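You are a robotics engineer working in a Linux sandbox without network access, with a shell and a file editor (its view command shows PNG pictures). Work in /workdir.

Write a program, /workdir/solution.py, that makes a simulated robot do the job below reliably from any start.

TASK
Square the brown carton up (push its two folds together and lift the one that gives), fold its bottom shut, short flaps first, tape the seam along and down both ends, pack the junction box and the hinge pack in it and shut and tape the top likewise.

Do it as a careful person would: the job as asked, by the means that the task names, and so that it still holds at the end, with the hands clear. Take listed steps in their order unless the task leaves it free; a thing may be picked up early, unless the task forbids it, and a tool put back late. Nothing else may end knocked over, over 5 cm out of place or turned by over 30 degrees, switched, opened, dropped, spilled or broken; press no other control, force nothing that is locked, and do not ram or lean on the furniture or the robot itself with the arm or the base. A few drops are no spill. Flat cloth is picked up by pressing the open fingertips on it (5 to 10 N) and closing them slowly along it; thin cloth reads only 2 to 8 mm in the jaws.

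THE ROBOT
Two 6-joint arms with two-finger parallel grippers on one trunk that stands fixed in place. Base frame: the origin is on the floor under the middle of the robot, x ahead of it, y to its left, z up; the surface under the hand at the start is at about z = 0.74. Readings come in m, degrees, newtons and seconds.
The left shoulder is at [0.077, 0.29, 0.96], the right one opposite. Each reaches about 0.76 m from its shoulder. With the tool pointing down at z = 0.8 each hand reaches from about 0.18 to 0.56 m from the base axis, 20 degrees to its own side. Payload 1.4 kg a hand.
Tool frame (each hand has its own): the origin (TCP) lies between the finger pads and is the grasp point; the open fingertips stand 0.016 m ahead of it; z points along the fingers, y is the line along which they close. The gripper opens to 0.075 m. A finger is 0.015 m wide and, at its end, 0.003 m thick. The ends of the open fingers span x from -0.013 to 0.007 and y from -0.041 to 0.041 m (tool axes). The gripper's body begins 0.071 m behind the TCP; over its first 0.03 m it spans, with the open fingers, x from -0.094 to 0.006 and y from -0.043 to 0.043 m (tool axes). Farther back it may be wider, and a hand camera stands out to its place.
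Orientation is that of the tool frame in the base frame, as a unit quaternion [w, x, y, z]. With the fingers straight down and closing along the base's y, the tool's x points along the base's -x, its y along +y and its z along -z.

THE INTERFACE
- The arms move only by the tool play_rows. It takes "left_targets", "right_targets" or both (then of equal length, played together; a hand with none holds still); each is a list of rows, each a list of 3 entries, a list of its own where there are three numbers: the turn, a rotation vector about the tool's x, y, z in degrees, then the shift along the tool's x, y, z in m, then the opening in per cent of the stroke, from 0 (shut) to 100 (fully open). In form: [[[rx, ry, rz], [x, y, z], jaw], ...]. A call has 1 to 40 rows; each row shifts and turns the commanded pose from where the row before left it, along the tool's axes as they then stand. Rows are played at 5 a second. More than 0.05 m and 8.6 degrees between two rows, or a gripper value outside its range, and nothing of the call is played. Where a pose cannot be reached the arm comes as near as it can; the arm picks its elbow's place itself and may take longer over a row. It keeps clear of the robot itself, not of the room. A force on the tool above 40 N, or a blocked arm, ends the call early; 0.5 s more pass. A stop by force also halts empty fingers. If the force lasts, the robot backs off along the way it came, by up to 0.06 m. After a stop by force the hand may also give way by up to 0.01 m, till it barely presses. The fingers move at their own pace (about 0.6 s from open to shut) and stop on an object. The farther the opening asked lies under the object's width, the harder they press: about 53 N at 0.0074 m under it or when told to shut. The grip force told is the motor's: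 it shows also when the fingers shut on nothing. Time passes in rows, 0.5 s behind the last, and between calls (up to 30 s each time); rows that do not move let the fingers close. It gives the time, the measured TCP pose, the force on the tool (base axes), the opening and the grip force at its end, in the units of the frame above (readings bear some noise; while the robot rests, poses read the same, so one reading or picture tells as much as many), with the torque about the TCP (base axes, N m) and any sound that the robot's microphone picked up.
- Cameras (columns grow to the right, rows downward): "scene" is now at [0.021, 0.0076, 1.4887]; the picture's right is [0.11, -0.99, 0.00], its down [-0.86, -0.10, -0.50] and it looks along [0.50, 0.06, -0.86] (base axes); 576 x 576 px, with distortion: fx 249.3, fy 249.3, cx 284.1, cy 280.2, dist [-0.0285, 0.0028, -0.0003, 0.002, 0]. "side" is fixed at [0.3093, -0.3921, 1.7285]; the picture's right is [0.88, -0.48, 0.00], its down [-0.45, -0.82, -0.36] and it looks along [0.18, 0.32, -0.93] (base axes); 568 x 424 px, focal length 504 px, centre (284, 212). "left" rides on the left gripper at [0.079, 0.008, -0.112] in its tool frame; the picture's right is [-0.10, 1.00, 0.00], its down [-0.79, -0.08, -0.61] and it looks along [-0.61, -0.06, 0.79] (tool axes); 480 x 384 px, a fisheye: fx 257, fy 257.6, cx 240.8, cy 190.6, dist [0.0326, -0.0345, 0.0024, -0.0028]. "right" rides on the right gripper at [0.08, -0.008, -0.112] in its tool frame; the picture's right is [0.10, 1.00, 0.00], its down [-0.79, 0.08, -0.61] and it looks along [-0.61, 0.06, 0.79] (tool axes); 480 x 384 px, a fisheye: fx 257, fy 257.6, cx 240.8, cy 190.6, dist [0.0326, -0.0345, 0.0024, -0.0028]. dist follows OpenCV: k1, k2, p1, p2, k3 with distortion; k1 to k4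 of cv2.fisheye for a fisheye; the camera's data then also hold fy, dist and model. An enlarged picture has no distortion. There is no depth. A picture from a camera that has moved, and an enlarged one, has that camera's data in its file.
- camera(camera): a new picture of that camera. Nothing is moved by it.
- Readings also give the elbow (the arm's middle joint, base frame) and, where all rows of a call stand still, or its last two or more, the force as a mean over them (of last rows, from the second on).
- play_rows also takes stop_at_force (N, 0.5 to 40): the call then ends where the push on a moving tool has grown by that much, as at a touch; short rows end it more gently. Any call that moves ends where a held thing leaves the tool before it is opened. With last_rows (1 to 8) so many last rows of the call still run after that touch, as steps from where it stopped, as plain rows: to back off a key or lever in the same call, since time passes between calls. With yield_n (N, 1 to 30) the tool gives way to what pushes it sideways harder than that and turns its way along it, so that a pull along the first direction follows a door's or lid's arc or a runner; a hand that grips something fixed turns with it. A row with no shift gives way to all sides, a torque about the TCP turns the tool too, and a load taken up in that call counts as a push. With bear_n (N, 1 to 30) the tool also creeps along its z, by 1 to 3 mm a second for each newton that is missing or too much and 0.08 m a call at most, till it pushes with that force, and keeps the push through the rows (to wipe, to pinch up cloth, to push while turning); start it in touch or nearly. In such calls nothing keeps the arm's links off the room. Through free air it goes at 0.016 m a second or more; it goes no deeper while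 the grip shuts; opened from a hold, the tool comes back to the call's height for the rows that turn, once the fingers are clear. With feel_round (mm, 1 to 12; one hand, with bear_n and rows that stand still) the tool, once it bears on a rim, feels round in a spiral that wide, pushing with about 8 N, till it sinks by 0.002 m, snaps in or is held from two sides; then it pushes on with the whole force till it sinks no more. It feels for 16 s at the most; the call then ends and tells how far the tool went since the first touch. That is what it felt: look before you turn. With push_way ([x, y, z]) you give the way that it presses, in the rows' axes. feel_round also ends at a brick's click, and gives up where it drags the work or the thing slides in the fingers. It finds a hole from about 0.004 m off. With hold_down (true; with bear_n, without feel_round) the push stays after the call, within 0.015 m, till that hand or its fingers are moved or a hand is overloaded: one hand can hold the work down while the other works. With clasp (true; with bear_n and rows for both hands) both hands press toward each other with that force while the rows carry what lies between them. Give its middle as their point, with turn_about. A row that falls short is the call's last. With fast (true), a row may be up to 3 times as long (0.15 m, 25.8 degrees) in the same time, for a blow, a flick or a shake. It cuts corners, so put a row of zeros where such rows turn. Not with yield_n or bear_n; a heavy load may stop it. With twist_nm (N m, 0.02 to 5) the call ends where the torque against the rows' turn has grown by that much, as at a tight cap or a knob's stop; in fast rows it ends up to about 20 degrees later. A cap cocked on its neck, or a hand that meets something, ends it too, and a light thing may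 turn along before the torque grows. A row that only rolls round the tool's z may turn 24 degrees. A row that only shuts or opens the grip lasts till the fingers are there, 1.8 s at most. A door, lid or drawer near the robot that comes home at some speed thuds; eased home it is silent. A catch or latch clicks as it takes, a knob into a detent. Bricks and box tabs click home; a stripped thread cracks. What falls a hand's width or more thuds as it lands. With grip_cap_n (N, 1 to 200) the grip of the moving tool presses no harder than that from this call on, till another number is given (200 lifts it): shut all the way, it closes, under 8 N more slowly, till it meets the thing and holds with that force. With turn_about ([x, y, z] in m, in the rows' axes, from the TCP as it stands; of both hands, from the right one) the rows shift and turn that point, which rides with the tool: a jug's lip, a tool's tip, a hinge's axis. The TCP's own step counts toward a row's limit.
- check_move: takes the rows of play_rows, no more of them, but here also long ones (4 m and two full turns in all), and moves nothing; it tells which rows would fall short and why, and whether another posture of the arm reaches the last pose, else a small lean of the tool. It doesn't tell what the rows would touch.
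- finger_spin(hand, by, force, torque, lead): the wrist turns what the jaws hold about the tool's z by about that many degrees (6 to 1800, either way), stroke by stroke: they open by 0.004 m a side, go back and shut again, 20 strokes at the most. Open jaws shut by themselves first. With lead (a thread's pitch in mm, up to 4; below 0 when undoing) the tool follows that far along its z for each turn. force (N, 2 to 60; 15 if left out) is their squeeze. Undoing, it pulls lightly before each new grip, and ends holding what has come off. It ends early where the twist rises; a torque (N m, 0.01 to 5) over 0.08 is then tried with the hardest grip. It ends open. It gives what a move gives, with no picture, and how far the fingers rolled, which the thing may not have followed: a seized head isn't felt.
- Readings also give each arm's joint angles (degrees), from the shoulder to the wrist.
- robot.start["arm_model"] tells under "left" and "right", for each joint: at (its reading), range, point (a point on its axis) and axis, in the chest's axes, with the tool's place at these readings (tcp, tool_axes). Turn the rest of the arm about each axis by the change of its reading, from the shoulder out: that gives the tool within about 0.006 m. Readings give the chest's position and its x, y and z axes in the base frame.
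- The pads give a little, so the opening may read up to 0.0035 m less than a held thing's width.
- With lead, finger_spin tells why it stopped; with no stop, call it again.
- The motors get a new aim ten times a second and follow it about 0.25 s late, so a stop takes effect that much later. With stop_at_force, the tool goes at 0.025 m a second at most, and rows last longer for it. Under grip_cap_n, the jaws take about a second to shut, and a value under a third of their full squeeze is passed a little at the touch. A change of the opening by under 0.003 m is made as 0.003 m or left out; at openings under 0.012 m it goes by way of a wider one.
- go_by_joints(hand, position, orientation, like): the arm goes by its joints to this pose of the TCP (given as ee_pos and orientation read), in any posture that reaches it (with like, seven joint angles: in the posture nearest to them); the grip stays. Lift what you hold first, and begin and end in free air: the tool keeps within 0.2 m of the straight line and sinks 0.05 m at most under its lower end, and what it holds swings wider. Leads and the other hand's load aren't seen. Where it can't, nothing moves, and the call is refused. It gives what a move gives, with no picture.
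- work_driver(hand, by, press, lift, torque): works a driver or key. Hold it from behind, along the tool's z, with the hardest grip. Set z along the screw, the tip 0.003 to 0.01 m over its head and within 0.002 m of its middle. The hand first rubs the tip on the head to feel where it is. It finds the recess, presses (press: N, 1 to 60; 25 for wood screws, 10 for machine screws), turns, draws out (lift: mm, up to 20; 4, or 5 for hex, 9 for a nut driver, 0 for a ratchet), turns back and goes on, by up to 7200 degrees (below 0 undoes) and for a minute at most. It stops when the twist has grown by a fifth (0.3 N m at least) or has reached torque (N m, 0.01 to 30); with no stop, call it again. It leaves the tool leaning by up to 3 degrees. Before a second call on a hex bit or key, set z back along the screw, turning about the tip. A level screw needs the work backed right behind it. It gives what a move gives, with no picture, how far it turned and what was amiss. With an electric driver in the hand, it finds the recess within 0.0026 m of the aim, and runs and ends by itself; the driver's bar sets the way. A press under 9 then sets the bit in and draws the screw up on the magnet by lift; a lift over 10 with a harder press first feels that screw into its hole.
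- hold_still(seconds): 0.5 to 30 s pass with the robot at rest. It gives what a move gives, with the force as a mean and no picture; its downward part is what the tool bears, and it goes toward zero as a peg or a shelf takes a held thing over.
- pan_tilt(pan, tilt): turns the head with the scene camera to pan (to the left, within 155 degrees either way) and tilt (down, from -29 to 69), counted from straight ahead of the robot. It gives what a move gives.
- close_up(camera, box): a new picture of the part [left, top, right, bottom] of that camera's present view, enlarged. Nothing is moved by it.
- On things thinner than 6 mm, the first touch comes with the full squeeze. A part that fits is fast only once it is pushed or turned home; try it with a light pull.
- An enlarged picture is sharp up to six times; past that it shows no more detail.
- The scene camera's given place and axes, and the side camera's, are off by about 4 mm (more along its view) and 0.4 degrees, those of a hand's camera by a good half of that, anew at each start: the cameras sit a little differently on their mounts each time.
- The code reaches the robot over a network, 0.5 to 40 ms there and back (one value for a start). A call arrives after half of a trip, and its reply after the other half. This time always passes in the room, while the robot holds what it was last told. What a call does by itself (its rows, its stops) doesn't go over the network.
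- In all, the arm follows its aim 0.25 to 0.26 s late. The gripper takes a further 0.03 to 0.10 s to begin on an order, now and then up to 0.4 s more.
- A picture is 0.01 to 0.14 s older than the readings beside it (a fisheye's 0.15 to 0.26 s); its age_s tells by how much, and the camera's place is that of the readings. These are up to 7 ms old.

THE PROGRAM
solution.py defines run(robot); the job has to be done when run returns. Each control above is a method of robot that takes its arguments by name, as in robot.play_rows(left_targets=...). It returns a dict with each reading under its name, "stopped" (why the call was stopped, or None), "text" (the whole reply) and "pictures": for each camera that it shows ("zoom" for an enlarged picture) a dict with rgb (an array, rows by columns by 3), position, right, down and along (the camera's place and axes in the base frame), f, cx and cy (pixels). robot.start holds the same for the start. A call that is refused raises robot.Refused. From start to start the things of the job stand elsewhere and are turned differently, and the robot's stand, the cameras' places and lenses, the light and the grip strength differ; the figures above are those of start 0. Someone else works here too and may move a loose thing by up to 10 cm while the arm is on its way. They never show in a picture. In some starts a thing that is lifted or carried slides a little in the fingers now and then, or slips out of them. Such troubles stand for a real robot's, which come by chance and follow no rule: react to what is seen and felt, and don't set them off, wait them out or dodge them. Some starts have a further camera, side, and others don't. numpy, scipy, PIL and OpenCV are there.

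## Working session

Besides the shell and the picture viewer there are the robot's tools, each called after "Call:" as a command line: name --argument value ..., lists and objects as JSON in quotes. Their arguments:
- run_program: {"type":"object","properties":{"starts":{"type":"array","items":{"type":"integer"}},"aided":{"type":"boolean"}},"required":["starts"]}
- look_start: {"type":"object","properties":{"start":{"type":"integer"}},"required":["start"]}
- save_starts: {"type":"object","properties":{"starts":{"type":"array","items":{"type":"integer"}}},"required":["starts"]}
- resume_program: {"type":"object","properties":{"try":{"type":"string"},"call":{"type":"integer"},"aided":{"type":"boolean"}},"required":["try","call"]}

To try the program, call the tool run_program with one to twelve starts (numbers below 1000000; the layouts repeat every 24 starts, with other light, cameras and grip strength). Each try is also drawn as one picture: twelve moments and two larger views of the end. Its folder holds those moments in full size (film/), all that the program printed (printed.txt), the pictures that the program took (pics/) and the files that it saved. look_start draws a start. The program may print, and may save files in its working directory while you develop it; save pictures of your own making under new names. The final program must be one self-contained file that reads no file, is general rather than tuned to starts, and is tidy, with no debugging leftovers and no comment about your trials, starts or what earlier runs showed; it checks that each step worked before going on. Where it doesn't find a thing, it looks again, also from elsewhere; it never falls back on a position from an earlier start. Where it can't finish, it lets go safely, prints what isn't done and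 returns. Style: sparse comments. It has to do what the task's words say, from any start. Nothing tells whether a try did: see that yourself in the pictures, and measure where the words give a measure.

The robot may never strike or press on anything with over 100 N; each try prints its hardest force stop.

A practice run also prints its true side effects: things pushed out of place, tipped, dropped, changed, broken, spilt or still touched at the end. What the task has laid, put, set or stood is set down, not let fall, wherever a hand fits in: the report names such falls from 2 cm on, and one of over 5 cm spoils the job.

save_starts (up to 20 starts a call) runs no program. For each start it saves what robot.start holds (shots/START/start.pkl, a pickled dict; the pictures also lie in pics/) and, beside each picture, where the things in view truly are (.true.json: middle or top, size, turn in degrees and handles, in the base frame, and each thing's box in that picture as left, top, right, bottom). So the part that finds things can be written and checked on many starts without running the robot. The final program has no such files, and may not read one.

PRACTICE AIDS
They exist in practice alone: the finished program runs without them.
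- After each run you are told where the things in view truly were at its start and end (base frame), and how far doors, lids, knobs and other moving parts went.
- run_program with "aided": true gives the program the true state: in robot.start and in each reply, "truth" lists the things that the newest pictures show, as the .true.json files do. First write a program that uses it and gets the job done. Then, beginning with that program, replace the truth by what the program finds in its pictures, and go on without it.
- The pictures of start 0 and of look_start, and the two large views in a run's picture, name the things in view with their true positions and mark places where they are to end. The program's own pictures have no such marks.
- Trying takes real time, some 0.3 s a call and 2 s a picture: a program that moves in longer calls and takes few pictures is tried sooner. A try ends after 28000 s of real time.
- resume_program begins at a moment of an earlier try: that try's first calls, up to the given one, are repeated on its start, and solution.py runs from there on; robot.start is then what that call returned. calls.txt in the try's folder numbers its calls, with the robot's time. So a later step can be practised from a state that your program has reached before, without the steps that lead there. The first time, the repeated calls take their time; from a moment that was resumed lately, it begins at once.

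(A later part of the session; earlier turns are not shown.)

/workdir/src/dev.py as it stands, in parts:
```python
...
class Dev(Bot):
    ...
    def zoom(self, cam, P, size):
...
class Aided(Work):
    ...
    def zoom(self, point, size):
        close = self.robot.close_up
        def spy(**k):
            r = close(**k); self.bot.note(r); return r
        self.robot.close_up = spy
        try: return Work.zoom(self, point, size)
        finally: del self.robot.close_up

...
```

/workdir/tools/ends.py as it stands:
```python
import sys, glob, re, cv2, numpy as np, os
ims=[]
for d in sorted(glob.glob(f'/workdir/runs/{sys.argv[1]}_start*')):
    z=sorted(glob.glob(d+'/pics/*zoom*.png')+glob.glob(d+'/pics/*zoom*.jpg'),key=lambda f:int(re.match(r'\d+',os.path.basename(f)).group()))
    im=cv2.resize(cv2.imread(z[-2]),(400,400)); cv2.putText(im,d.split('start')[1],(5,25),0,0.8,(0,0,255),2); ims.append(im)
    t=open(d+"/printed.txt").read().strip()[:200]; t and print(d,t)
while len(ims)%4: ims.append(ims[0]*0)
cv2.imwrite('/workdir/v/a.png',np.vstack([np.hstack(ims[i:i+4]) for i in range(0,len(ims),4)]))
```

```bash
cd /workdir && python3 tools/ends.py 169; for d in runs/169_start*; do echo -n "${d##*start}:$(grep -c go_by_joints $d/calls.txt) "; done
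```

```text
/workdir/runs/169_start250 Stopped because stopped in row 5 (right hand): the held thing left the tool; the commanded pose is now the measured one. Not done: shut and tape the top.
240:0 241:2 242:0 243:0 244:0 245:4 246:0 247:1 248:0 249:0 250:4 251:0 
```

View /workdir/v/a.png

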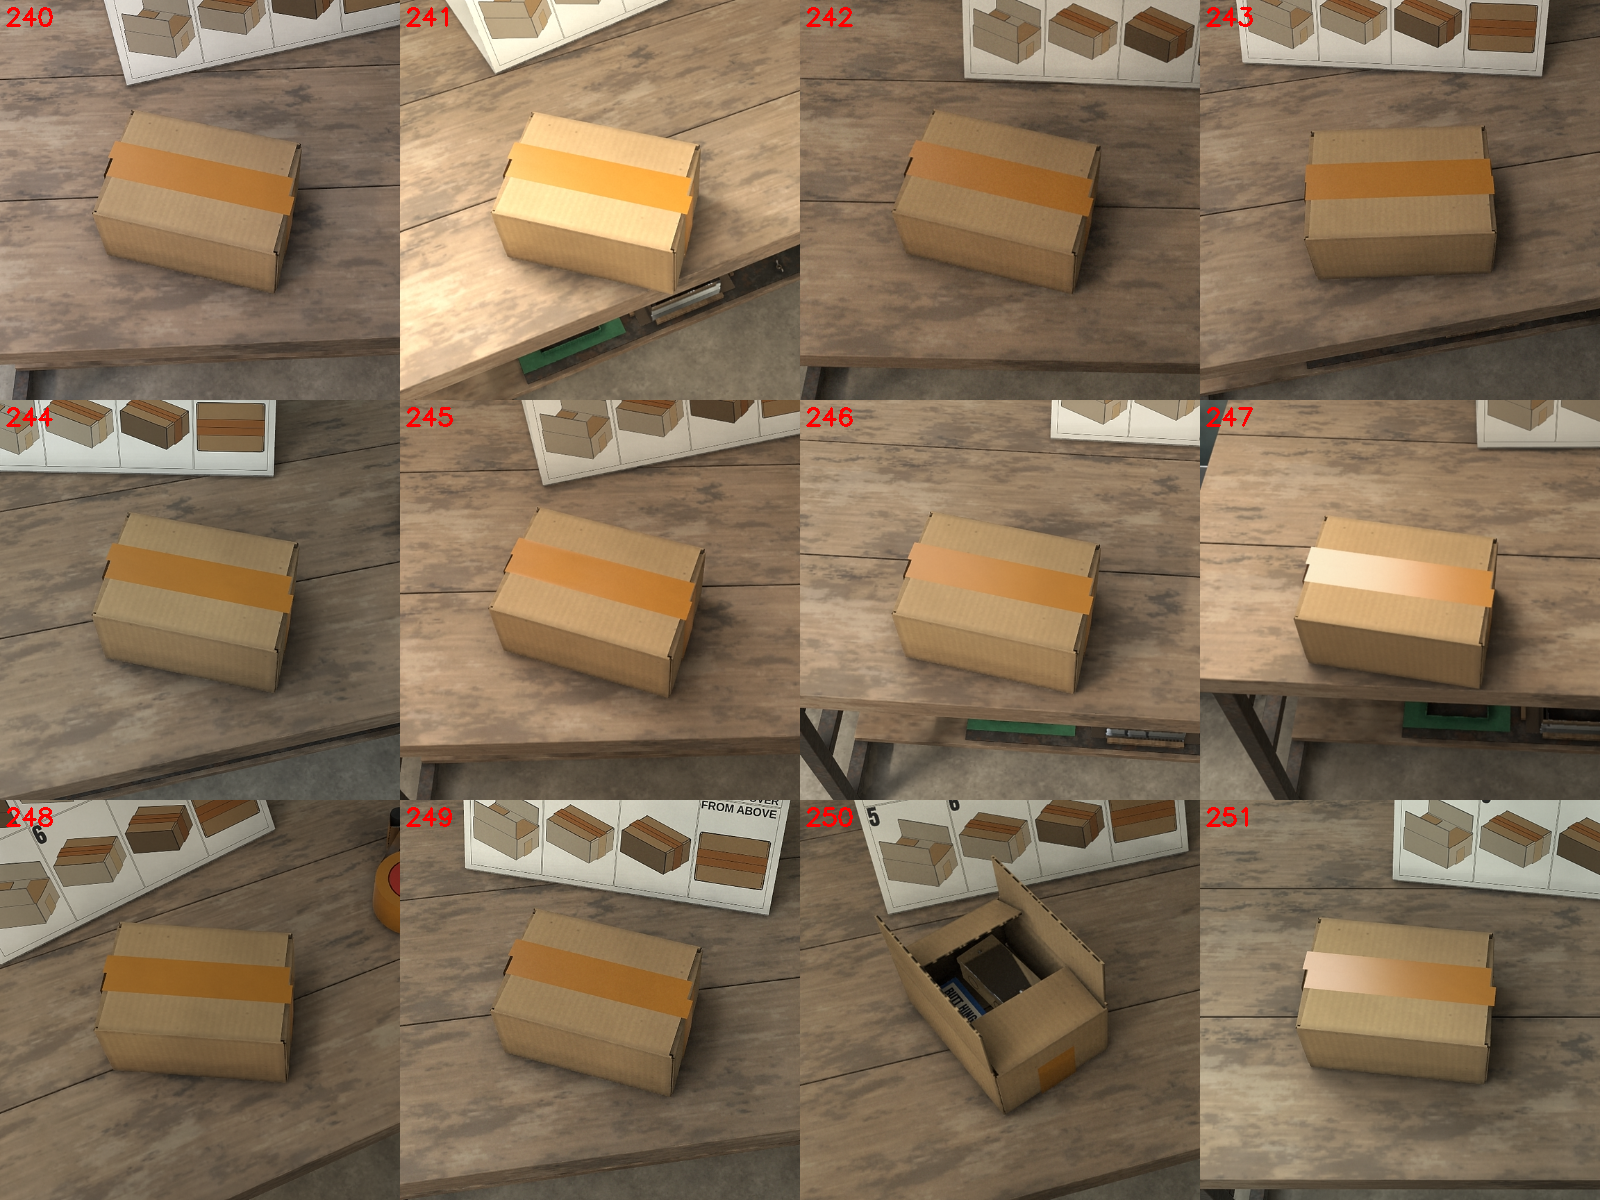

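```bash
cd /workdir && cat src/shut.py; tail -75 runs/169_start250/calls.txt | awk '{printf "%s:%s:%s ", $1,$2,substr($4,1,4)}'
```

```text
ENDS = dict(left=7, right=5)
ROLLED = 63


def rim(K, angle, i):
    """The middle of the crease of the standing carton's upper flap i; x points inward and z up."""
    W = K @ boards(angle, ())[i % 4][0]
    return pose(at(W, Y * CREASES[i % 2]), rot(Z, heading(W[:3, 2])))


def astride(flip, lean, tilt):
    """The tool in the axes of a rim, closing across it."""
    return rot(Y, -lean) @ down(flip * 90, tilt)


class Closer(Turner):
    """Shuts the upper end of the standing carton."""

    holding = None

    def fold(self, K, angle, flaps, top=100):
        """Folds both short flaps in, each with the pad of an open finger."""
        bot, start = self.bot, min(flaps[5], flaps[7])

        def hand(s, tilt, a, gap=0.002, force=0.0):
            E = rim(K, angle, ENDS[s])
            R = E[:3, :3] @ astride(SIGN[s], np.interp(a, (0, 60), (25, 35)), tilt)
            point = vec(0.006 * np.clip(tilt / 20, 0, 1), SIGN[s] * 0.019, 0.016)
            T = tip(at(E, rot(Y, a) @ (-gap, -SIGN[s] * 0.022, 0.051)), R, point)
            return pressing(s, T, E[:3, :3] @ rot(Y, max(a - 10, 0)) @ X * force, point) if force else T, point

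        def felt(s):
            x, _, z = at(inv(rim(K, angle, ENDS[s])) @ bot.hand(s), hand(s, tilts[s], 0)[1])
            return vec(z - 0.002, x)

        options = np.arange(0, 29, 4)  # tilted farther, the finger rides on the near flap
        tilts = {s: options[np.argmax(np.min([ease(s, np.array([hand(s, tilt, a)[0] for tilt in options]),
                                                   self.around(K, angle, bent(flaps, {5: a, 7: a}), but=i), 0.038)
                                              for a in np.linspace(start, top, 4)], 0))] for s, i in ENDS.items()}; print("fold", tilts)
        ready = {s: hand(s, tilts[s], flaps[i], 0.013)[0] for s, i in ENDS.items()}
        self.travel(self.around(K, angle, flaps), dict.fromkeys(SIDES, 85), **{s: shifted(T, Z * 0.05) for s, T in ready.items()})
        bot.play(**{s: bot.line(s, T, speed=0.06) for s, T in ready.items()})
        bot.play(**{s: bot.line(s, hand(s, tilts[s], start, force=1)[0], speed=0.03) for s in SIDES}, jaws=dict.fromkeys(SIDES, 51)); st("touch", *SIDES)
        now, force = start, 2.5
        for _ in range(14):
            aim = min(now + 14, top)
            bot.play(**{s: [blend(bot.cmd[s], hand(s, tilts[s], aim, force=force)[0], t) for t in (0.5, 1)] for s in SIDES})
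            now = heading(felt("left") + felt("right")); st(f"fold {now:.0f} {force:.1f}", *SIDES)
            force = np.clip(force + np.clip((aim - now - 3) / 5, -1, 2), 1, 8)
            if now > top - 6:
                break
        self.robot.hold_still(seconds=3)
        bot.play(**{s: [hand(s, tilts[s], top - 25 * t, force=force * max(0, 0.6 - t))[0] for t in np.linspace(0.2, 1, 5)] for s in SIDES})
        bot.play(**{s: bot.line(s, shifted(bot.cmd[s], Z * 0.075), speed=0.07) for s in SIDES}); st("released", *SIDES)

    def nip(self, K, angle, flaps):
        """Squeezes the right short flap toward its wall so that it stays down."""
        bot, E = self.bot, rim(K, angle, 5)
        options = [(lean, tilt, aside) for lean in (10, 15, 20) for tilt in range(-16, 33, 4) for aside in (0, 0.012, 0.024, 0.036)]
        hand = lambda lean, tilt, aside, inside, h, wide: tip(at(E, (inside, aside, h)), E[:3, :3] @ astride(-1, lean, tilt), vec(0, wide / 2, 0.016))
        way = (0.036, 0.055, 0.056), (0.036, -0.042, 0.056), (0.028, -0.042, 0.029)
        solids = self.around(K, angle, bent(flaps, {5: 180, 7: 95}))
        score = np.min([ease("right", np.array([hand(*o, *w) for o in options]), solids, w[2] + 0.012) for w in way], 0); print("nip", score.max().round(2), options[score.argmax()])
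        over, deep, shut = (hand(*options[score.argmax()], *w) for w in way)
        self.travel(self.around(K, angle, flaps), dict(right=75), right=over)
        bot.go("right", pressing("right", deep, -Z * 2), speed=0.04, rest=1); st("deep", *SIDES)
        if bot.force("right")[2] > 12:
            raise Stopped("the hand does not get astride the wall")
        bot.settle(right=deep)
        bot.go("right", shifted(bot.cmd["right"], (shut - deep)[:3, 3]), jaw=39, rest=25, grip_cap_n=200); st("nipped", *SIDES)
        bot.go("right", deep, over, jaw=75, speed=0.05); st("free", *SIDES)

    def pinch(self, K, angle, flaps, i):
        """Pinches a long flap at its right corner; gives the hand's way between two angles of the flap."""
        bot, E, flip = self.bot, rim(K, angle, i), i - 5
        hand = lambda lead, tilt, a: E @ pose(rot(Y, a) @ (0, -0.086 * flip, 0.057), astride(flip, -max(a, lead), tilt))
        options = [(lead, tilt) for lead in (-12, 0, 12, 24) for tilt in range(0, 100, 5)]
        score = np.min([ease("right", np.array([hand(*o, a) for o in options]) @ pose(-Z * back), self.around(K, angle, bent(flaps, {i: a}), but=i), wide)
                        for a, back, wide in ((flaps[i], 0.05, 0.04), (flaps[i], 0, 0.04), (30, 0.05, 0.02), (45, 0, 0), (ROLLED, 0, 0))], 0)
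        score = np.minimum(score, 1) - [abs(lead) / 150 + abs(tilt - 65) / 500 for lead, tilt in options]; print("roll", score.max().round(2), options[score.argmax()])
        way = lambda a: hand(*options[score.argmax()], a)
        self.travel(self.around(K, angle, flaps), dict(right=53), right=way(flaps[i]) @ pose(-Z * 0.05))
        bot.go("right", way(flaps[i]), speed=0.06)
        bot.grip("right", 0, grip_cap_n=45); st("pinch", *SIDES)
        return lambda a, b, push: [pressing("right", way(a + t * (b - a)), -Z * np.interp(t, (0, 1), push), ORIGIN)
                                   for t in np.linspace(0, 1, 2 + int(abs(b - a) / 5))]

    def lid_hold(self, K, h, aside=0.0, u=-0.068):
        lean = np.interp(np.linalg.norm(K[:2, 3] - BASE["left"][:2]), (0.52, 0.56), (50, 60))
        return tip(at(K, (u, HEIGHT + h, aside)), down(heading(K[:3, 0]) + 22, lean), vec(0.006, 0, 0.016))

    def straddle(self, K, angle, flaps):
        aside = FLAP / 2 * (np.sin(np.radians(flaps[4])) - np.sin(np.radians(flaps[6])))
        self.travel(self.around(K, angle, flaps), dict(left=100), left=self.lid_hold(K, 0.08, aside)); st("over", "left")
        self.bot.go("left", self.lid_hold(K, 0.045, aside), self.lid_hold(K, 0.035), speed=0.04); st("astride", "left")

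    def press(self, K):
        """Presses both long flaps flat with the left hand and keeps it there."""
        self.bot.go("left", pressing("left", self.lid_hold(K, 0.015), -Z * 6), speed=0.04, jaw=75); st("on", "left")
        self.bot.go("left", pressing("left", self.lid_hold(K, 0), -Z * 16), speed=0.05, jaw=55, rest=1); st("on", "left")

    def shut(self):
        """Folds the short flaps and then the long ones, each time going on from what is seen; ends with the left hand on the lid."""
        stretch = np.interp(np.linalg.norm(self.site[:2] - BASE["left"][:2]), (0.565, 0.6), (0, 1))
        for _ in tries(14, "the flaps do not stay shut"):
            self.see_flaps()
            if self.pressed():
                return
            leaning = self.bot.force("left")[2] > 10 and not self.holding
            if not (leaning or self.holding):
                self.turn_to(self.site, -107 + 5 * stretch, 1.6 - 0.5 * stretch)
            K, angle, flaps = self.carton
            (far, right, near, left), after = flaps[4:], {}
            with self.guarded():
                if leaning:
                    self.lift_off()
                    after = {4: min(far, 50), 6: min(near, 50)}
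                elif max(far, near) < 22 and min(left, right) < 45:
                    self.fold(K, angle, flaps)
                    after = {5: 55, 7: 55}
                elif far < 22:
                    self.hold_down(-0.025)
                    (self.nip if right < 80 else self.roll_far)(K, angle, flaps)
                    after = {5: 90, 7: 102} if right < 80 else {4: 32}
                else:
                    if near < 22:
                        self.hold_down(0.005)
                    (self.roll_near if near < 42 else self.straddle)(K, angle, flaps)
                    self.press(self.carton[0])
                    after = dict.fromkeys(range(4, 8), 90)
            self.carton = *self.carton[:2], bent(flaps, after)

    def recover(self):
        self.holding = None
        super().recover()

    def hold_down(self, aside):
        """Holds the left short flap down with the left fingertips, so far beyond its middle."""
        bot, (K, angle, flaps) = self.bot, self.carton
        F = rim(K, angle, 7)
        if not self.holding:
            stations = [(at(F, (0.034, v, h)), self.around(K, angle, bent(flaps, {4: far, 5: 90, 6: near}), but=7))
                        for v, h, far, near in ((-0.025, 0.004, 40, 0), (-0.025, 0.004, 64, 0), (0.005, 0.004, 31, 40), (0.005, 0.07, 31, 40))]
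            self.holding = attitude("left", stations, like=down(heading(F[:3, 0]) + 22, 50))[0], None; print("hold", self.holding[0][:, 2].round(1), self.holding[0][:, 0].round(1))
        L, before = self.holding
        hold = lambda v, h: touch(at(F, (0.034, v, h)), Z, L)
        if before == aside:
            return
        if before is None:
            self.travel(self.around(K, angle, flaps), dict(left=0), left=hold(aside, 0.07))
        else:
            bot.go("left", hold(before, 0.016), speed=0.04)
        over = hold(aside, 0.016 + 0.034 / np.tan(np.radians(np.clip(flaps[7], 45, 90))))
        bot.go("left", over, speed=0.05, rest=1)
        fix = (over - bot.hand("left"))[:3, 3] * (1, 1, 0)
        bot.go("left", shifted(hold(aside, 0), fix), pressing("left", shifted(hold(aside, -0.005), fix), -Z * 3), speed=0.04); st("held", "left")
        self.holding = L, aside

    def let_go(self):
        self.bot.grip("right", 25)
        self.bot.go("right", self.bot.cmd["right"] @ pose(-Z * 0.055)); st("free", *SIDES)

    def roll_far(self, K, angle, flaps):
        way = self.pinch(K, angle, flaps, 4)
        self.bot.play(right=way(flaps[4], ROLLED, (0, 2.5)), rest=20); st("rolled", *SIDES)
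        self.bot.play(right=way(ROLLED, 32, (2.5, 0)))
        self.let_go()

    def roll_near(self, K, angle, flaps):
        """Rolls the near flap in and keeps it there till the left hand has caught both long flaps."""
        bot, way = self.bot, self.pinch(K, angle, flaps, 6)
        bot.play(right=way(flaps[6], 42, (0, 3.5))); st("rolled", *SIDES)
        if self.holding:
            bot.go("left", shifted(bot.hand("left") @ pose(-Z * 0.035), Z * 0.055), speed=0.06); st("out", *SIDES)
            self.holding = None
        bot.play(right=way(42, ROLLED, (3.5, 4))); st("rolled", *SIDES)
        self.straddle(*self.see((K, angle, bent(flaps, {6: ROLLED}))))
        bot.play(right=way(ROLLED, 45, (4, 0))); st("back", *SIDES)
        self.let_go()

    def pressed(self):
        """Whether the left hand rests on the flat lid."""
        K, _, flaps = self.carton
        u, h, aside = at(inv(K) @ self.bot.hand("left"), TIP)
        return min(flaps[4], flaps[6]) > 75 and abs(h - HEIGHT) < 0.012 and abs(aside) < 0.017 and abs(u) < 0.095

    def lift_off(self):
        self.bot.go("left", self.bot.hand("left"), shifted(self.bot.hand("left"), Z * 0.08)); st("off")
        self.rest()
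408:708.7:play 409:709.6:play 410:710.6:play 411:711.5:play 412:712.5:play 413:716.0:hold 414:717.6:play 415:719.4:play 416:719.4:clos 417:723.6:play 418:725.0:play 419:727.6:play 420:732.3:play 421:733.9:play 422:735.5:play 423:743.0:play 424:745.2:play 425:746.7:play 426:747.9:play 427:747.9:clos 428:754.8:play 429:754.8:clos 430:755.3:clos 431:755.8:clos 432:756.8:clos 433:762.5:play 434:766.1:play 435:767.0:play 436:768.0:play 437:773.8:play 438:776.7:play 439:776.8:clos 440:782.3:play 441:783.8:play 442:785.2:play 443:792.6:play 444:794.7:play 445:796.1:play 446:797.2:play 447:797.3:clos 448:803.3:play 449:803.4:clos 450:803.8:clos 451:804.2:clos 452:805.2:clos 453:811.3:play 454:812.9:play 455:814.5:play 456:821.8:play 457:824.0:play 458:825.4:play 459:826.7:play 460:826.7:clos 461:832.3:play 462:832.4:clos 463:832.8:clos 464:833.2:clos 465:834.2:clos 466:840.0:play 467:841.6:play 468:843.0:play 469:850.3:play 470:852.5:play 471:853.8:play 472:855.0:play 473:855.0:clos 474:857.5:play 475:858.2:go_b 476:859.0:go_b 477:859.7:play 478:861.3:play 479:862.0:play 480:863.6:play 481:866.6:play 482:870.3:play 
```

```bash
cd /workdir && python3 - <<'E'
from PIL import Image
import glob
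f=sorted(glob.glob('/workdir/runs/169_start250/pics/*zoom.png'))[-8:]; print([k[-12:-9] for k in f])
W=Image.new('RGB',(330*4,330*2))
for i,k in enumerate(f):
    im=Image.open(k); im.thumbnail((328,328)); W.paste(im,((i%4)*330,(i//4)*330))
W.save('/workdir/v/b.png')
E
```

```text
['500', '501', '510', '512', '513', '514', '515', '523']
```

View /workdir/v/b.png

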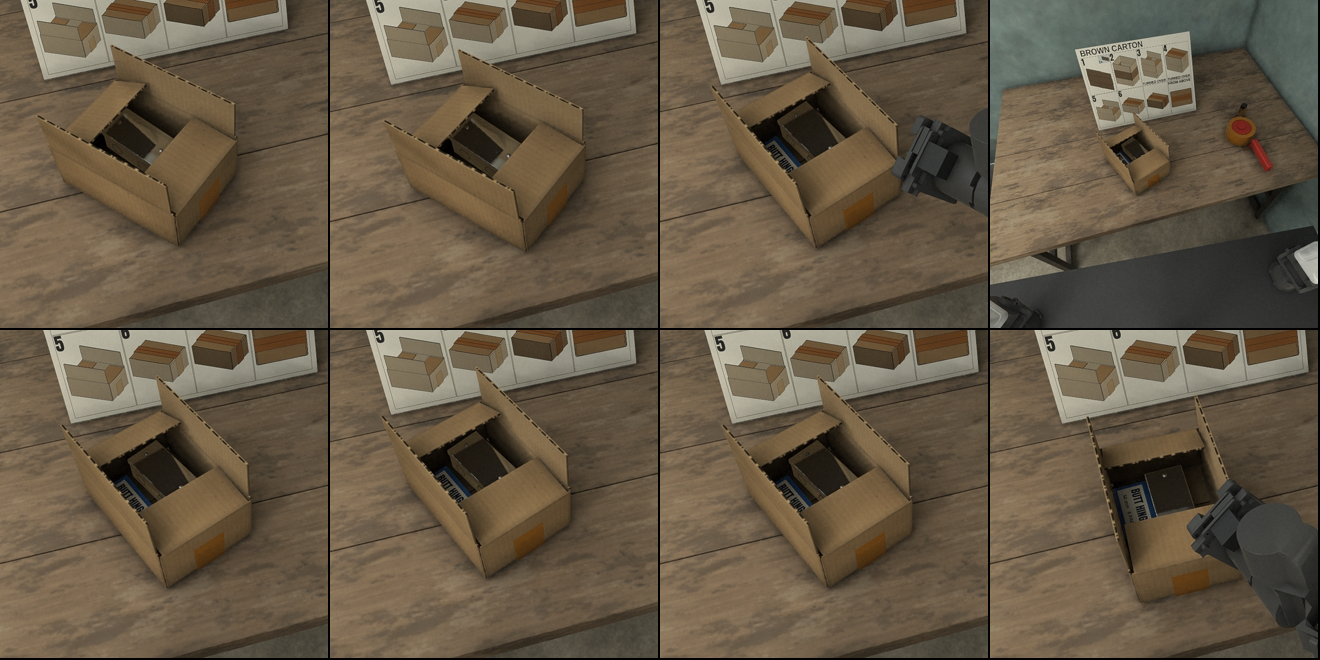

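```bash
cd /workdir && cmp solution.py final_169.py && echo same && wc -l src/*.py solution.py && cat src/shut.py
```

```text
same
   136 src/bot.py
    30 src/box.py
   258 src/dev.py
   242 src/eye.py
   155 src/goods.py
   287 src/job.py
   150 src/kin.py
    17 src/main.py
   110 src/move.py
   105 src/plan.py
   191 src/shut.py
   169 src/square.py
   243 src/tape.py
   165 src/turn.py
    33 src/work.py
  2021 solution.py
  4312 total


ENDS = dict(left=7, right=5)
ROLLED = 63


def rim(K, angle, i):
    """The middle of the crease of the standing carton's upper flap i; x points inward and z up."""
    W = K @ boards(angle, ())[i % 4][0]
    return pose(at(W, Y * CREASES[i % 2]), rot(Z, heading(W[:3, 2])))


def astride(flip, lean, tilt):
    """The tool in the axes of a rim, closing across it."""
    return rot(Y, -lean) @ down(flip * 90, tilt)


class Closer(Turner):
    """Shuts the upper end of the standing carton."""

    holding = None

    def fold(self, K, angle, flaps, top=100):
        """Folds both short flaps in, each with the pad of an open finger."""
        bot, start = self.bot, min(flaps[5], flaps[7])

        def hand(s, tilt, a, gap=0.002, force=0.0):
            E = rim(K, angle, ENDS[s])
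            R = E[:3, :3] @ astride(SIGN[s], np.interp(a, (0, 60), (25, 35)), tilt)
            point = vec(0.006 * np.clip(tilt / 20, 0, 1), SIGN[s] * 0.019, 0.016)
            T = tip(at(E, rot(Y, a) @ (-gap, -SIGN[s] * 0.022, 0.051)), R, point)
            return pressing(s, T, E[:3, :3] @ rot(Y, max(a - 10, 0)) @ X * force, point) if force else T, point

        def felt(s):
            x, _, z = at(inv(rim(K, angle, ENDS[s])) @ bot.hand(s), hand(s, tilts[s], 0)[1])
            return vec(z - 0.002, x)

        options = np.arange(0, 29, 4)  # tilted farther, the finger rides on the near flap
        tilts = {s: options[np.argmax(np.min([ease(s, np.array([hand(s, tilt, a)[0] for tilt in options]),
                                                   self.around(K, angle, bent(flaps, {5: a, 7: a}), but=i), 0.038)
                                              for a in np.linspace(start, top, 4)], 0))] for s, i in ENDS.items()}; print("fold", tilts)
        ready = {s: hand(s, tilts[s], flaps[i], 0.013)[0] for s, i in ENDS.items()}
        self.travel(self.around(K, angle, flaps), dict.fromkeys(SIDES, 85), **{s: shifted(T, Z * 0.05) for s, T in ready.items()})
        bot.play(**{s: bot.line(s, T, speed=0.06) for s, T in ready.items()})
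        bot.play(**{s: bot.line(s, hand(s, tilts[s], start, force=1)[0], speed=0.03) for s in SIDES}, jaws=dict.fromkeys(SIDES, 51)); st("touch", *SIDES)
        now, force = start, 2.5
        for _ in range(14):
            aim = min(now + 14, top)
            bot.play(**{s: [blend(bot.cmd[s], hand(s, tilts[s], aim, force=force)[0], t) for t in (0.5, 1)] for s in SIDES})
            now = heading(felt("left") + felt("right")); st(f"fold {now:.0f} {force:.1f}", *SIDES)
            force = np.clip(force + np.clip((aim - now - 3) / 5, -1, 2), 1, 8)
            if now > top - 6:
                break
        self.robot.hold_still(seconds=3)
        bot.play(**{s: [hand(s, tilts[s], top - 25 * t, force=force * max(0, 0.6 - t))[0] for t in np.linspace(0.2, 1, 5)] for s in SIDES})
        bot.play(**{s: bot.line(s, shifted(bot.cmd[s], Z * 0.075), speed=0.07) for s in SIDES}); st("released", *SIDES)

    def nip(self, K, angle, flaps):
        """Squeezes the right short flap toward its wall so that it stays down."""
        bot, E = self.bot, rim(K, angle, 5)
        options = [(lean, tilt, aside) for lean in (10, 15, 20) for tilt in range(-16, 33, 4) for aside in (0, 0.012, 0.024, 0.036)]
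        hand = lambda lean, tilt, aside, inside, h, wide: tip(at(E, (inside, aside, h)), E[:3, :3] @ astride(-1, lean, tilt), vec(0, wide / 2, 0.016))
        way = (0.036, 0.055, 0.056), (0.036, -0.042, 0.056), (0.028, -0.042, 0.029)
        solids = self.around(K, angle, bent(flaps, {5: 180, 7: 95}))
        score = np.min([ease("right", np.array([hand(*o, *w) for o in options]), solids, w[2] + 0.012) for w in way], 0); print("nip", score.max().round(2), options[score.argmax()])
        over, deep, shut = (hand(*options[score.argmax()], *w) for w in way)
        self.travel(self.around(K, angle, flaps), dict(right=75), right=over)
        bot.go("right", pressing("right", deep, -Z * 2), speed=0.04, rest=1); st("deep", *SIDES)
        if bot.force("right")[2] > 12:
            raise Stopped("the hand does not get astride the wall")
        bot.settle(right=deep)
        bot.go("right", shifted(bot.cmd["right"], (shut - deep)[:3, 3]), jaw=39, rest=25, grip_cap_n=200); st("nipped", *SIDES)
        bot.go("right", deep, over, jaw=75, speed=0.05); st("free", *SIDES)

    def pinch(self, K, angle, flaps, i):
        """Pinches a long flap at its right corner; gives the hand's way between two angles of the flap."""
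        bot, E, flip = self.bot, rim(K, angle, i), i - 5
        hand = lambda lead, tilt, a: E @ pose(rot(Y, a) @ (0, -0.086 * flip, 0.057), astride(flip, -max(a, lead), tilt))
        options = [(lead, tilt) for lead in (-12, 0, 12, 24) for tilt in range(0, 100, 5)]
        score = np.min([ease("right", np.array([hand(*o, a) for o in options]) @ pose(-Z * back), self.around(K, angle, bent(flaps, {i: a}), but=i), wide)
                        for a, back, wide in ((flaps[i], 0.05, 0.04), (flaps[i], 0, 0.04), (30, 0.05, 0.02), (45, 0, 0), (ROLLED, 0, 0))], 0)
        score = np.minimum(score, 1) - [abs(lead) / 150 + abs(tilt - 65) / 500 for lead, tilt in options]; print("roll", score.max().round(2), options[score.argmax()])
        way = lambda a: hand(*options[score.argmax()], a)
        self.travel(self.around(K, angle, flaps), dict(right=53), right=way(flaps[i]) @ pose(-Z * 0.05))
        bot.go("right", way(flaps[i]), speed=0.06)
        bot.grip("right", 0, grip_cap_n=45); st("pinch", *SIDES)
        return lambda a, b, push: [pressing("right", way(a + t * (b - a)), -Z * np.interp(t, (0, 1), push), ORIGIN)
                                   for t in np.linspace(0, 1, 2 + int(abs(b - a) / 5))]

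    def lid_hold(self, K, h, aside=0.0, u=-0.068):
        lean = np.interp(np.linalg.norm(K[:2, 3] - BASE["left"][:2]), (0.52, 0.56), (50, 60))
        return tip(at(K, (u, HEIGHT + h, aside)), down(heading(K[:3, 0]) + 22, lean), vec(0.006, 0, 0.016))

    def straddle(self, K, angle, flaps):
        aside = FLAP / 2 * (np.sin(np.radians(flaps[4])) - np.sin(np.radians(flaps[6])))
        self.travel(self.around(K, angle, flaps), dict(left=100), left=self.lid_hold(K, 0.08, aside)); st("over", "left")
        self.bot.go("left", self.lid_hold(K, 0.045, aside), self.lid_hold(K, 0.035), speed=0.04); st("astride", "left")

    def press(self, K):
        """Presses both long flaps flat with the left hand and keeps it there."""
        self.bot.go("left", pressing("left", self.lid_hold(K, 0.015), -Z * 6), speed=0.04, jaw=75); st("on", "left")
        self.bot.go("left", pressing("left", self.lid_hold(K, 0), -Z * 16), speed=0.05, jaw=55, rest=1); st("on", "left")

    def shut(self):
        """Folds the short flaps and then the long ones, each time going on from what is seen; ends with the left hand on the lid."""
        stretch = np.interp(np.linalg.norm(self.site[:2] - BASE["left"][:2]), (0.565, 0.6), (0, 1))
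        for _ in tries(14, "the flaps do not stay shut"):
            self.see_flaps()
            if self.pressed():
                return
            leaning = self.bot.force("left")[2] > 10 and not self.holding
            if not (leaning or self.holding):
                self.turn_to(self.site, -107 + 5 * stretch, 1.6 - 0.5 * stretch)
            K, angle, flaps = self.carton
            (far, right, near, left), after = flaps[4:], {}
            with self.guarded():
                if leaning:
                    self.lift_off()
                    after = {4: min(far, 50), 6: min(near, 50)}
                elif max(far, near) < 22 and min(left, right) < 45:
                    self.fold(K, angle, flaps)
                    after = {5: 55, 7: 55}
                elif far < 22:
                    self.hold_down(-0.025)
                    (self.nip if right < 80 else self.roll_far)(K, angle, flaps)
                    after = {5: 90, 7: 102} if right < 80 else {4: 32}
                else:
                    if near < 22:
                        self.hold_down(0.005)
                    (self.roll_near if near < 42 else self.straddle)(K, angle, flaps)
                    self.press(self.carton[0])
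                    after = dict.fromkeys(range(4, 8), 90)
            self.carton = *self.carton[:2], bent(flaps, after)

    def recover(self):
        self.holding = None
        super().recover()

    def hold_down(self, aside):
        """Holds the left short flap down with the left fingertips, so far beyond its middle."""
        bot, (K, angle, flaps) = self.bot, self.carton
        F = rim(K, angle, 7)
        if not self.holding:
            stations = [(at(F, (0.034, v, h)), self.around(K, angle, bent(flaps, {4: far, 5: 90, 6: near}), but=7))
                        for v, h, far, near in ((-0.025, 0.004, 40, 0), (-0.025, 0.004, 64, 0), (0.005, 0.004, 31, 40), (0.005, 0.07, 31, 40))]
            self.holding = attitude("left", stations, like=down(heading(F[:3, 0]) + 22, 50))[0], None; print("hold", self.holding[0][:, 2].round(1), self.holding[0][:, 0].round(1))
        L, before = self.holding
        hold = lambda v, h: touch(at(F, (0.034, v, h)), Z, L)
        if before == aside:
            return
        if before is None:
            self.travel(self.around(K, angle, flaps), dict(left=0), left=hold(aside, 0.07))
        else:
            bot.go("left", hold(before, 0.016), speed=0.04)
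        over = hold(aside, 0.016 + 0.034 / np.tan(np.radians(np.clip(flaps[7], 45, 90))))
        bot.go("left", over, speed=0.05, rest=1)
        fix = (over - bot.hand("left"))[:3, 3] * (1, 1, 0)
        bot.go("left", shifted(hold(aside, 0), fix), pressing("left", shifted(hold(aside, -0.005), fix), -Z * 3), speed=0.04); st("held", "left")
        self.holding = L, aside

    def let_go(self):
        self.bot.grip("right", 25)
        self.bot.go("right", self.bot.cmd["right"] @ pose(-Z * 0.055)); st("free", *SIDES)

    def roll_far(self, K, angle, flaps):
        way = self.pinch(K, angle, flaps, 4)
        self.bot.play(right=way(flaps[4], ROLLED, (0, 2.5)), rest=20); st("rolled", *SIDES)
        self.bot.play(right=way(ROLLED, 32, (2.5, 0)))
        self.let_go()

    def roll_near(self, K, angle, flaps):
        """Rolls the near flap in and keeps it there till the left hand has caught both long flaps."""
        bot, way = self.bot, self.pinch(K, angle, flaps, 6)
        bot.play(right=way(flaps[6], 42, (0, 3.5))); st("rolled", *SIDES)
        if self.holding:
            bot.go("left", shifted(bot.hand("left") @ pose(-Z * 0.035), Z * 0.055), speed=0.06); st("out", *SIDES)
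            self.holding = None
        bot.play(right=way(42, ROLLED, (3.5, 4))); st("rolled", *SIDES)
        self.straddle(*self.see((K, angle, bent(flaps, {6: ROLLED}))))
        bot.play(right=way(ROLLED, 45, (4, 0))); st("back", *SIDES)
        self.let_go()

    def pressed(self):
        """Whether the left hand rests on the flat lid."""
        K, _, flaps = self.carton
        u, h, aside = at(inv(K) @ self.bot.hand("left"), TIP)
        return min(flaps[4], flaps[6]) > 75 and abs(h - HEIGHT) < 0.012 and abs(aside) < 0.017 and abs(u) < 0.095

    def lift_off(self):
        self.bot.go("left", self.bot.hand("left"), shifted(self.bot.hand("left"), Z * 0.08)); st("off")
        self.rest()
```

```bash
cd /workdir && ls runs | tail -15 && cat exp/e79.py exp/e59.py && cat tools/mk.py && sed -n 405,480p runs/169_start250/calls.txt | cut -c1-220
```

```text
166_start112
167_start112
168_start112
169_start240
169_start241
169_start242
169_start243
169_start244
169_start245
169_start246
169_start247
169_start248
169_start249
169_start250
169_start251
def run(robot):
    b,j=begin(robot)
    cams=[robot.close_up(camera=c,box=box) for c,box in (("scene",[200,200,380,380]),)]
    b.robot.camera(camera="scene"); b.robot.camera(camera="side")
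    b.k0=999; b.f0=999; st("now",*SIDES)
    for s in SIDES: print(s, b.last[s+"_joint angles"], ik(s,b.read(s))[1].round(), b.read(s)[:3,3], b.read(s)[:3,2].round(2))

def run(robot):
    b,j=begin(robot)
    try:
        for name,step in j.steps():
            step(); print("DONE",name,b.robot.n,round(b.last["clock"]))
        j.stand_back(); j.see()
    except Halt as e: print('HALT',e); j.recover(); j.see()
    finally:
        robot.pan_tilt(pan=120,tilt=0)
#!/usr/bin/env python3
"""mk.py exp.py [run_dir call]...: builds solution.py for an experiment"""
import sys,pickle,glob
src=''.join(open(f'/workdir/src/{n}.py').read() for n in ('kin','eye','box','plan','bot','job','move','goods','square','turn','shut','tape','work','dev'))
E=[]
for p,n in zip(sys.argv[2::2],sys.argv[3::2]):
    log=pickle.load(open(sorted(glob.glob(f'/workdir/runs/{p}*'))[0]+'/log.pkl','rb'))
    e=[l for l in log if l['n']<=int(n)][-1]
    nxt=[l for l in log if l['n']>int(n)]
    E.append(dict(e,n=int(n),r=list(e['r']['left_ee_pos'])+list(e['r']['right_ee_pos'])))
if E: src+='\nRESUMES=pickle.loads(%r)\n'%pickle.dumps(E)
open('/workdir/solution.py','w').write(src+open(sys.argv[1]).read()+'\nrun=quiet(run)\n')
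405 705.7 s play_rows
406 706.8 s play_rows
407 707.7 s play_rows
408 708.7 s play_rows
409 709.6 s play_rows
410 710.6 s play_rows
411 711.5 s play_rows
412 712.5 s play_rows
413 716.0 s hold_still
414 717.6 s play_rows
415 719.4 s play_rows
416 719.4 s close_up
417 723.6 s play_rows
418 725.0 s play_rows
419 727.6 s play_rows
420 732.3 s play_rows
421 733.9 s play_rows
422 735.5 s play_rows
423 743.0 s play_rows
424 745.2 s play_rows
425 746.7 s play_rows
426 747.9 s play_rows
427 747.9 s close_up
428 754.8 s play_rows
429 754.8 s close_up
430 755.3 s close_up
431 755.8 s close_up
432 756.8 s close_up
433 762.5 s play_rows
434 766.1 s play_rows
435 767.0 s play_rows
436 768.0 s play_rows
437 773.8 s play_rows
438 776.7 s play_rows
439 776.8 s close_up
440 782.3 s play_rows
441 783.8 s play_rows
442 785.2 s play_rows
443 792.6 s play_rows
444 794.7 s play_rows
445 796.1 s play_rows
446 797.2 s play_rows
447 797.3 s close_up
448 803.3 s play_rows
449 803.4 s close_up
450 803.8 s close_up
451 804.2 s close_up
452 805.2 s close_up
453 811.3 s play_rows
454 812.9 s play_rows
455 814.5 s play_rows
456 821.8 s play_rows
457 824.0 s play_rows
458 825.4 s play_rows
459 826.7 s play_rows
460 826.7 s close_up
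461 832.3 s play_rows
462 832.4 s close_up
463 832.8 s close_up
464 833.2 s close_up
465 834.2 s close_up
466 840.0 s play_rows
467 841.6 s play_rows
468 843.0 s play_rows
469 850.3 s play_rows
470 852.5 s play_rows
471 853.8 s play_rows
472 855.0 s play_rows
473 855.0 s close_up
474 857.5 s play_rows
475 858.2 s go_by_joints
476 859.0 s go_by_joints
477 859.7 s play_rows
478 861.3 s play_rows
479 862.0 s play_rows
480 863.6 s play_rows
```

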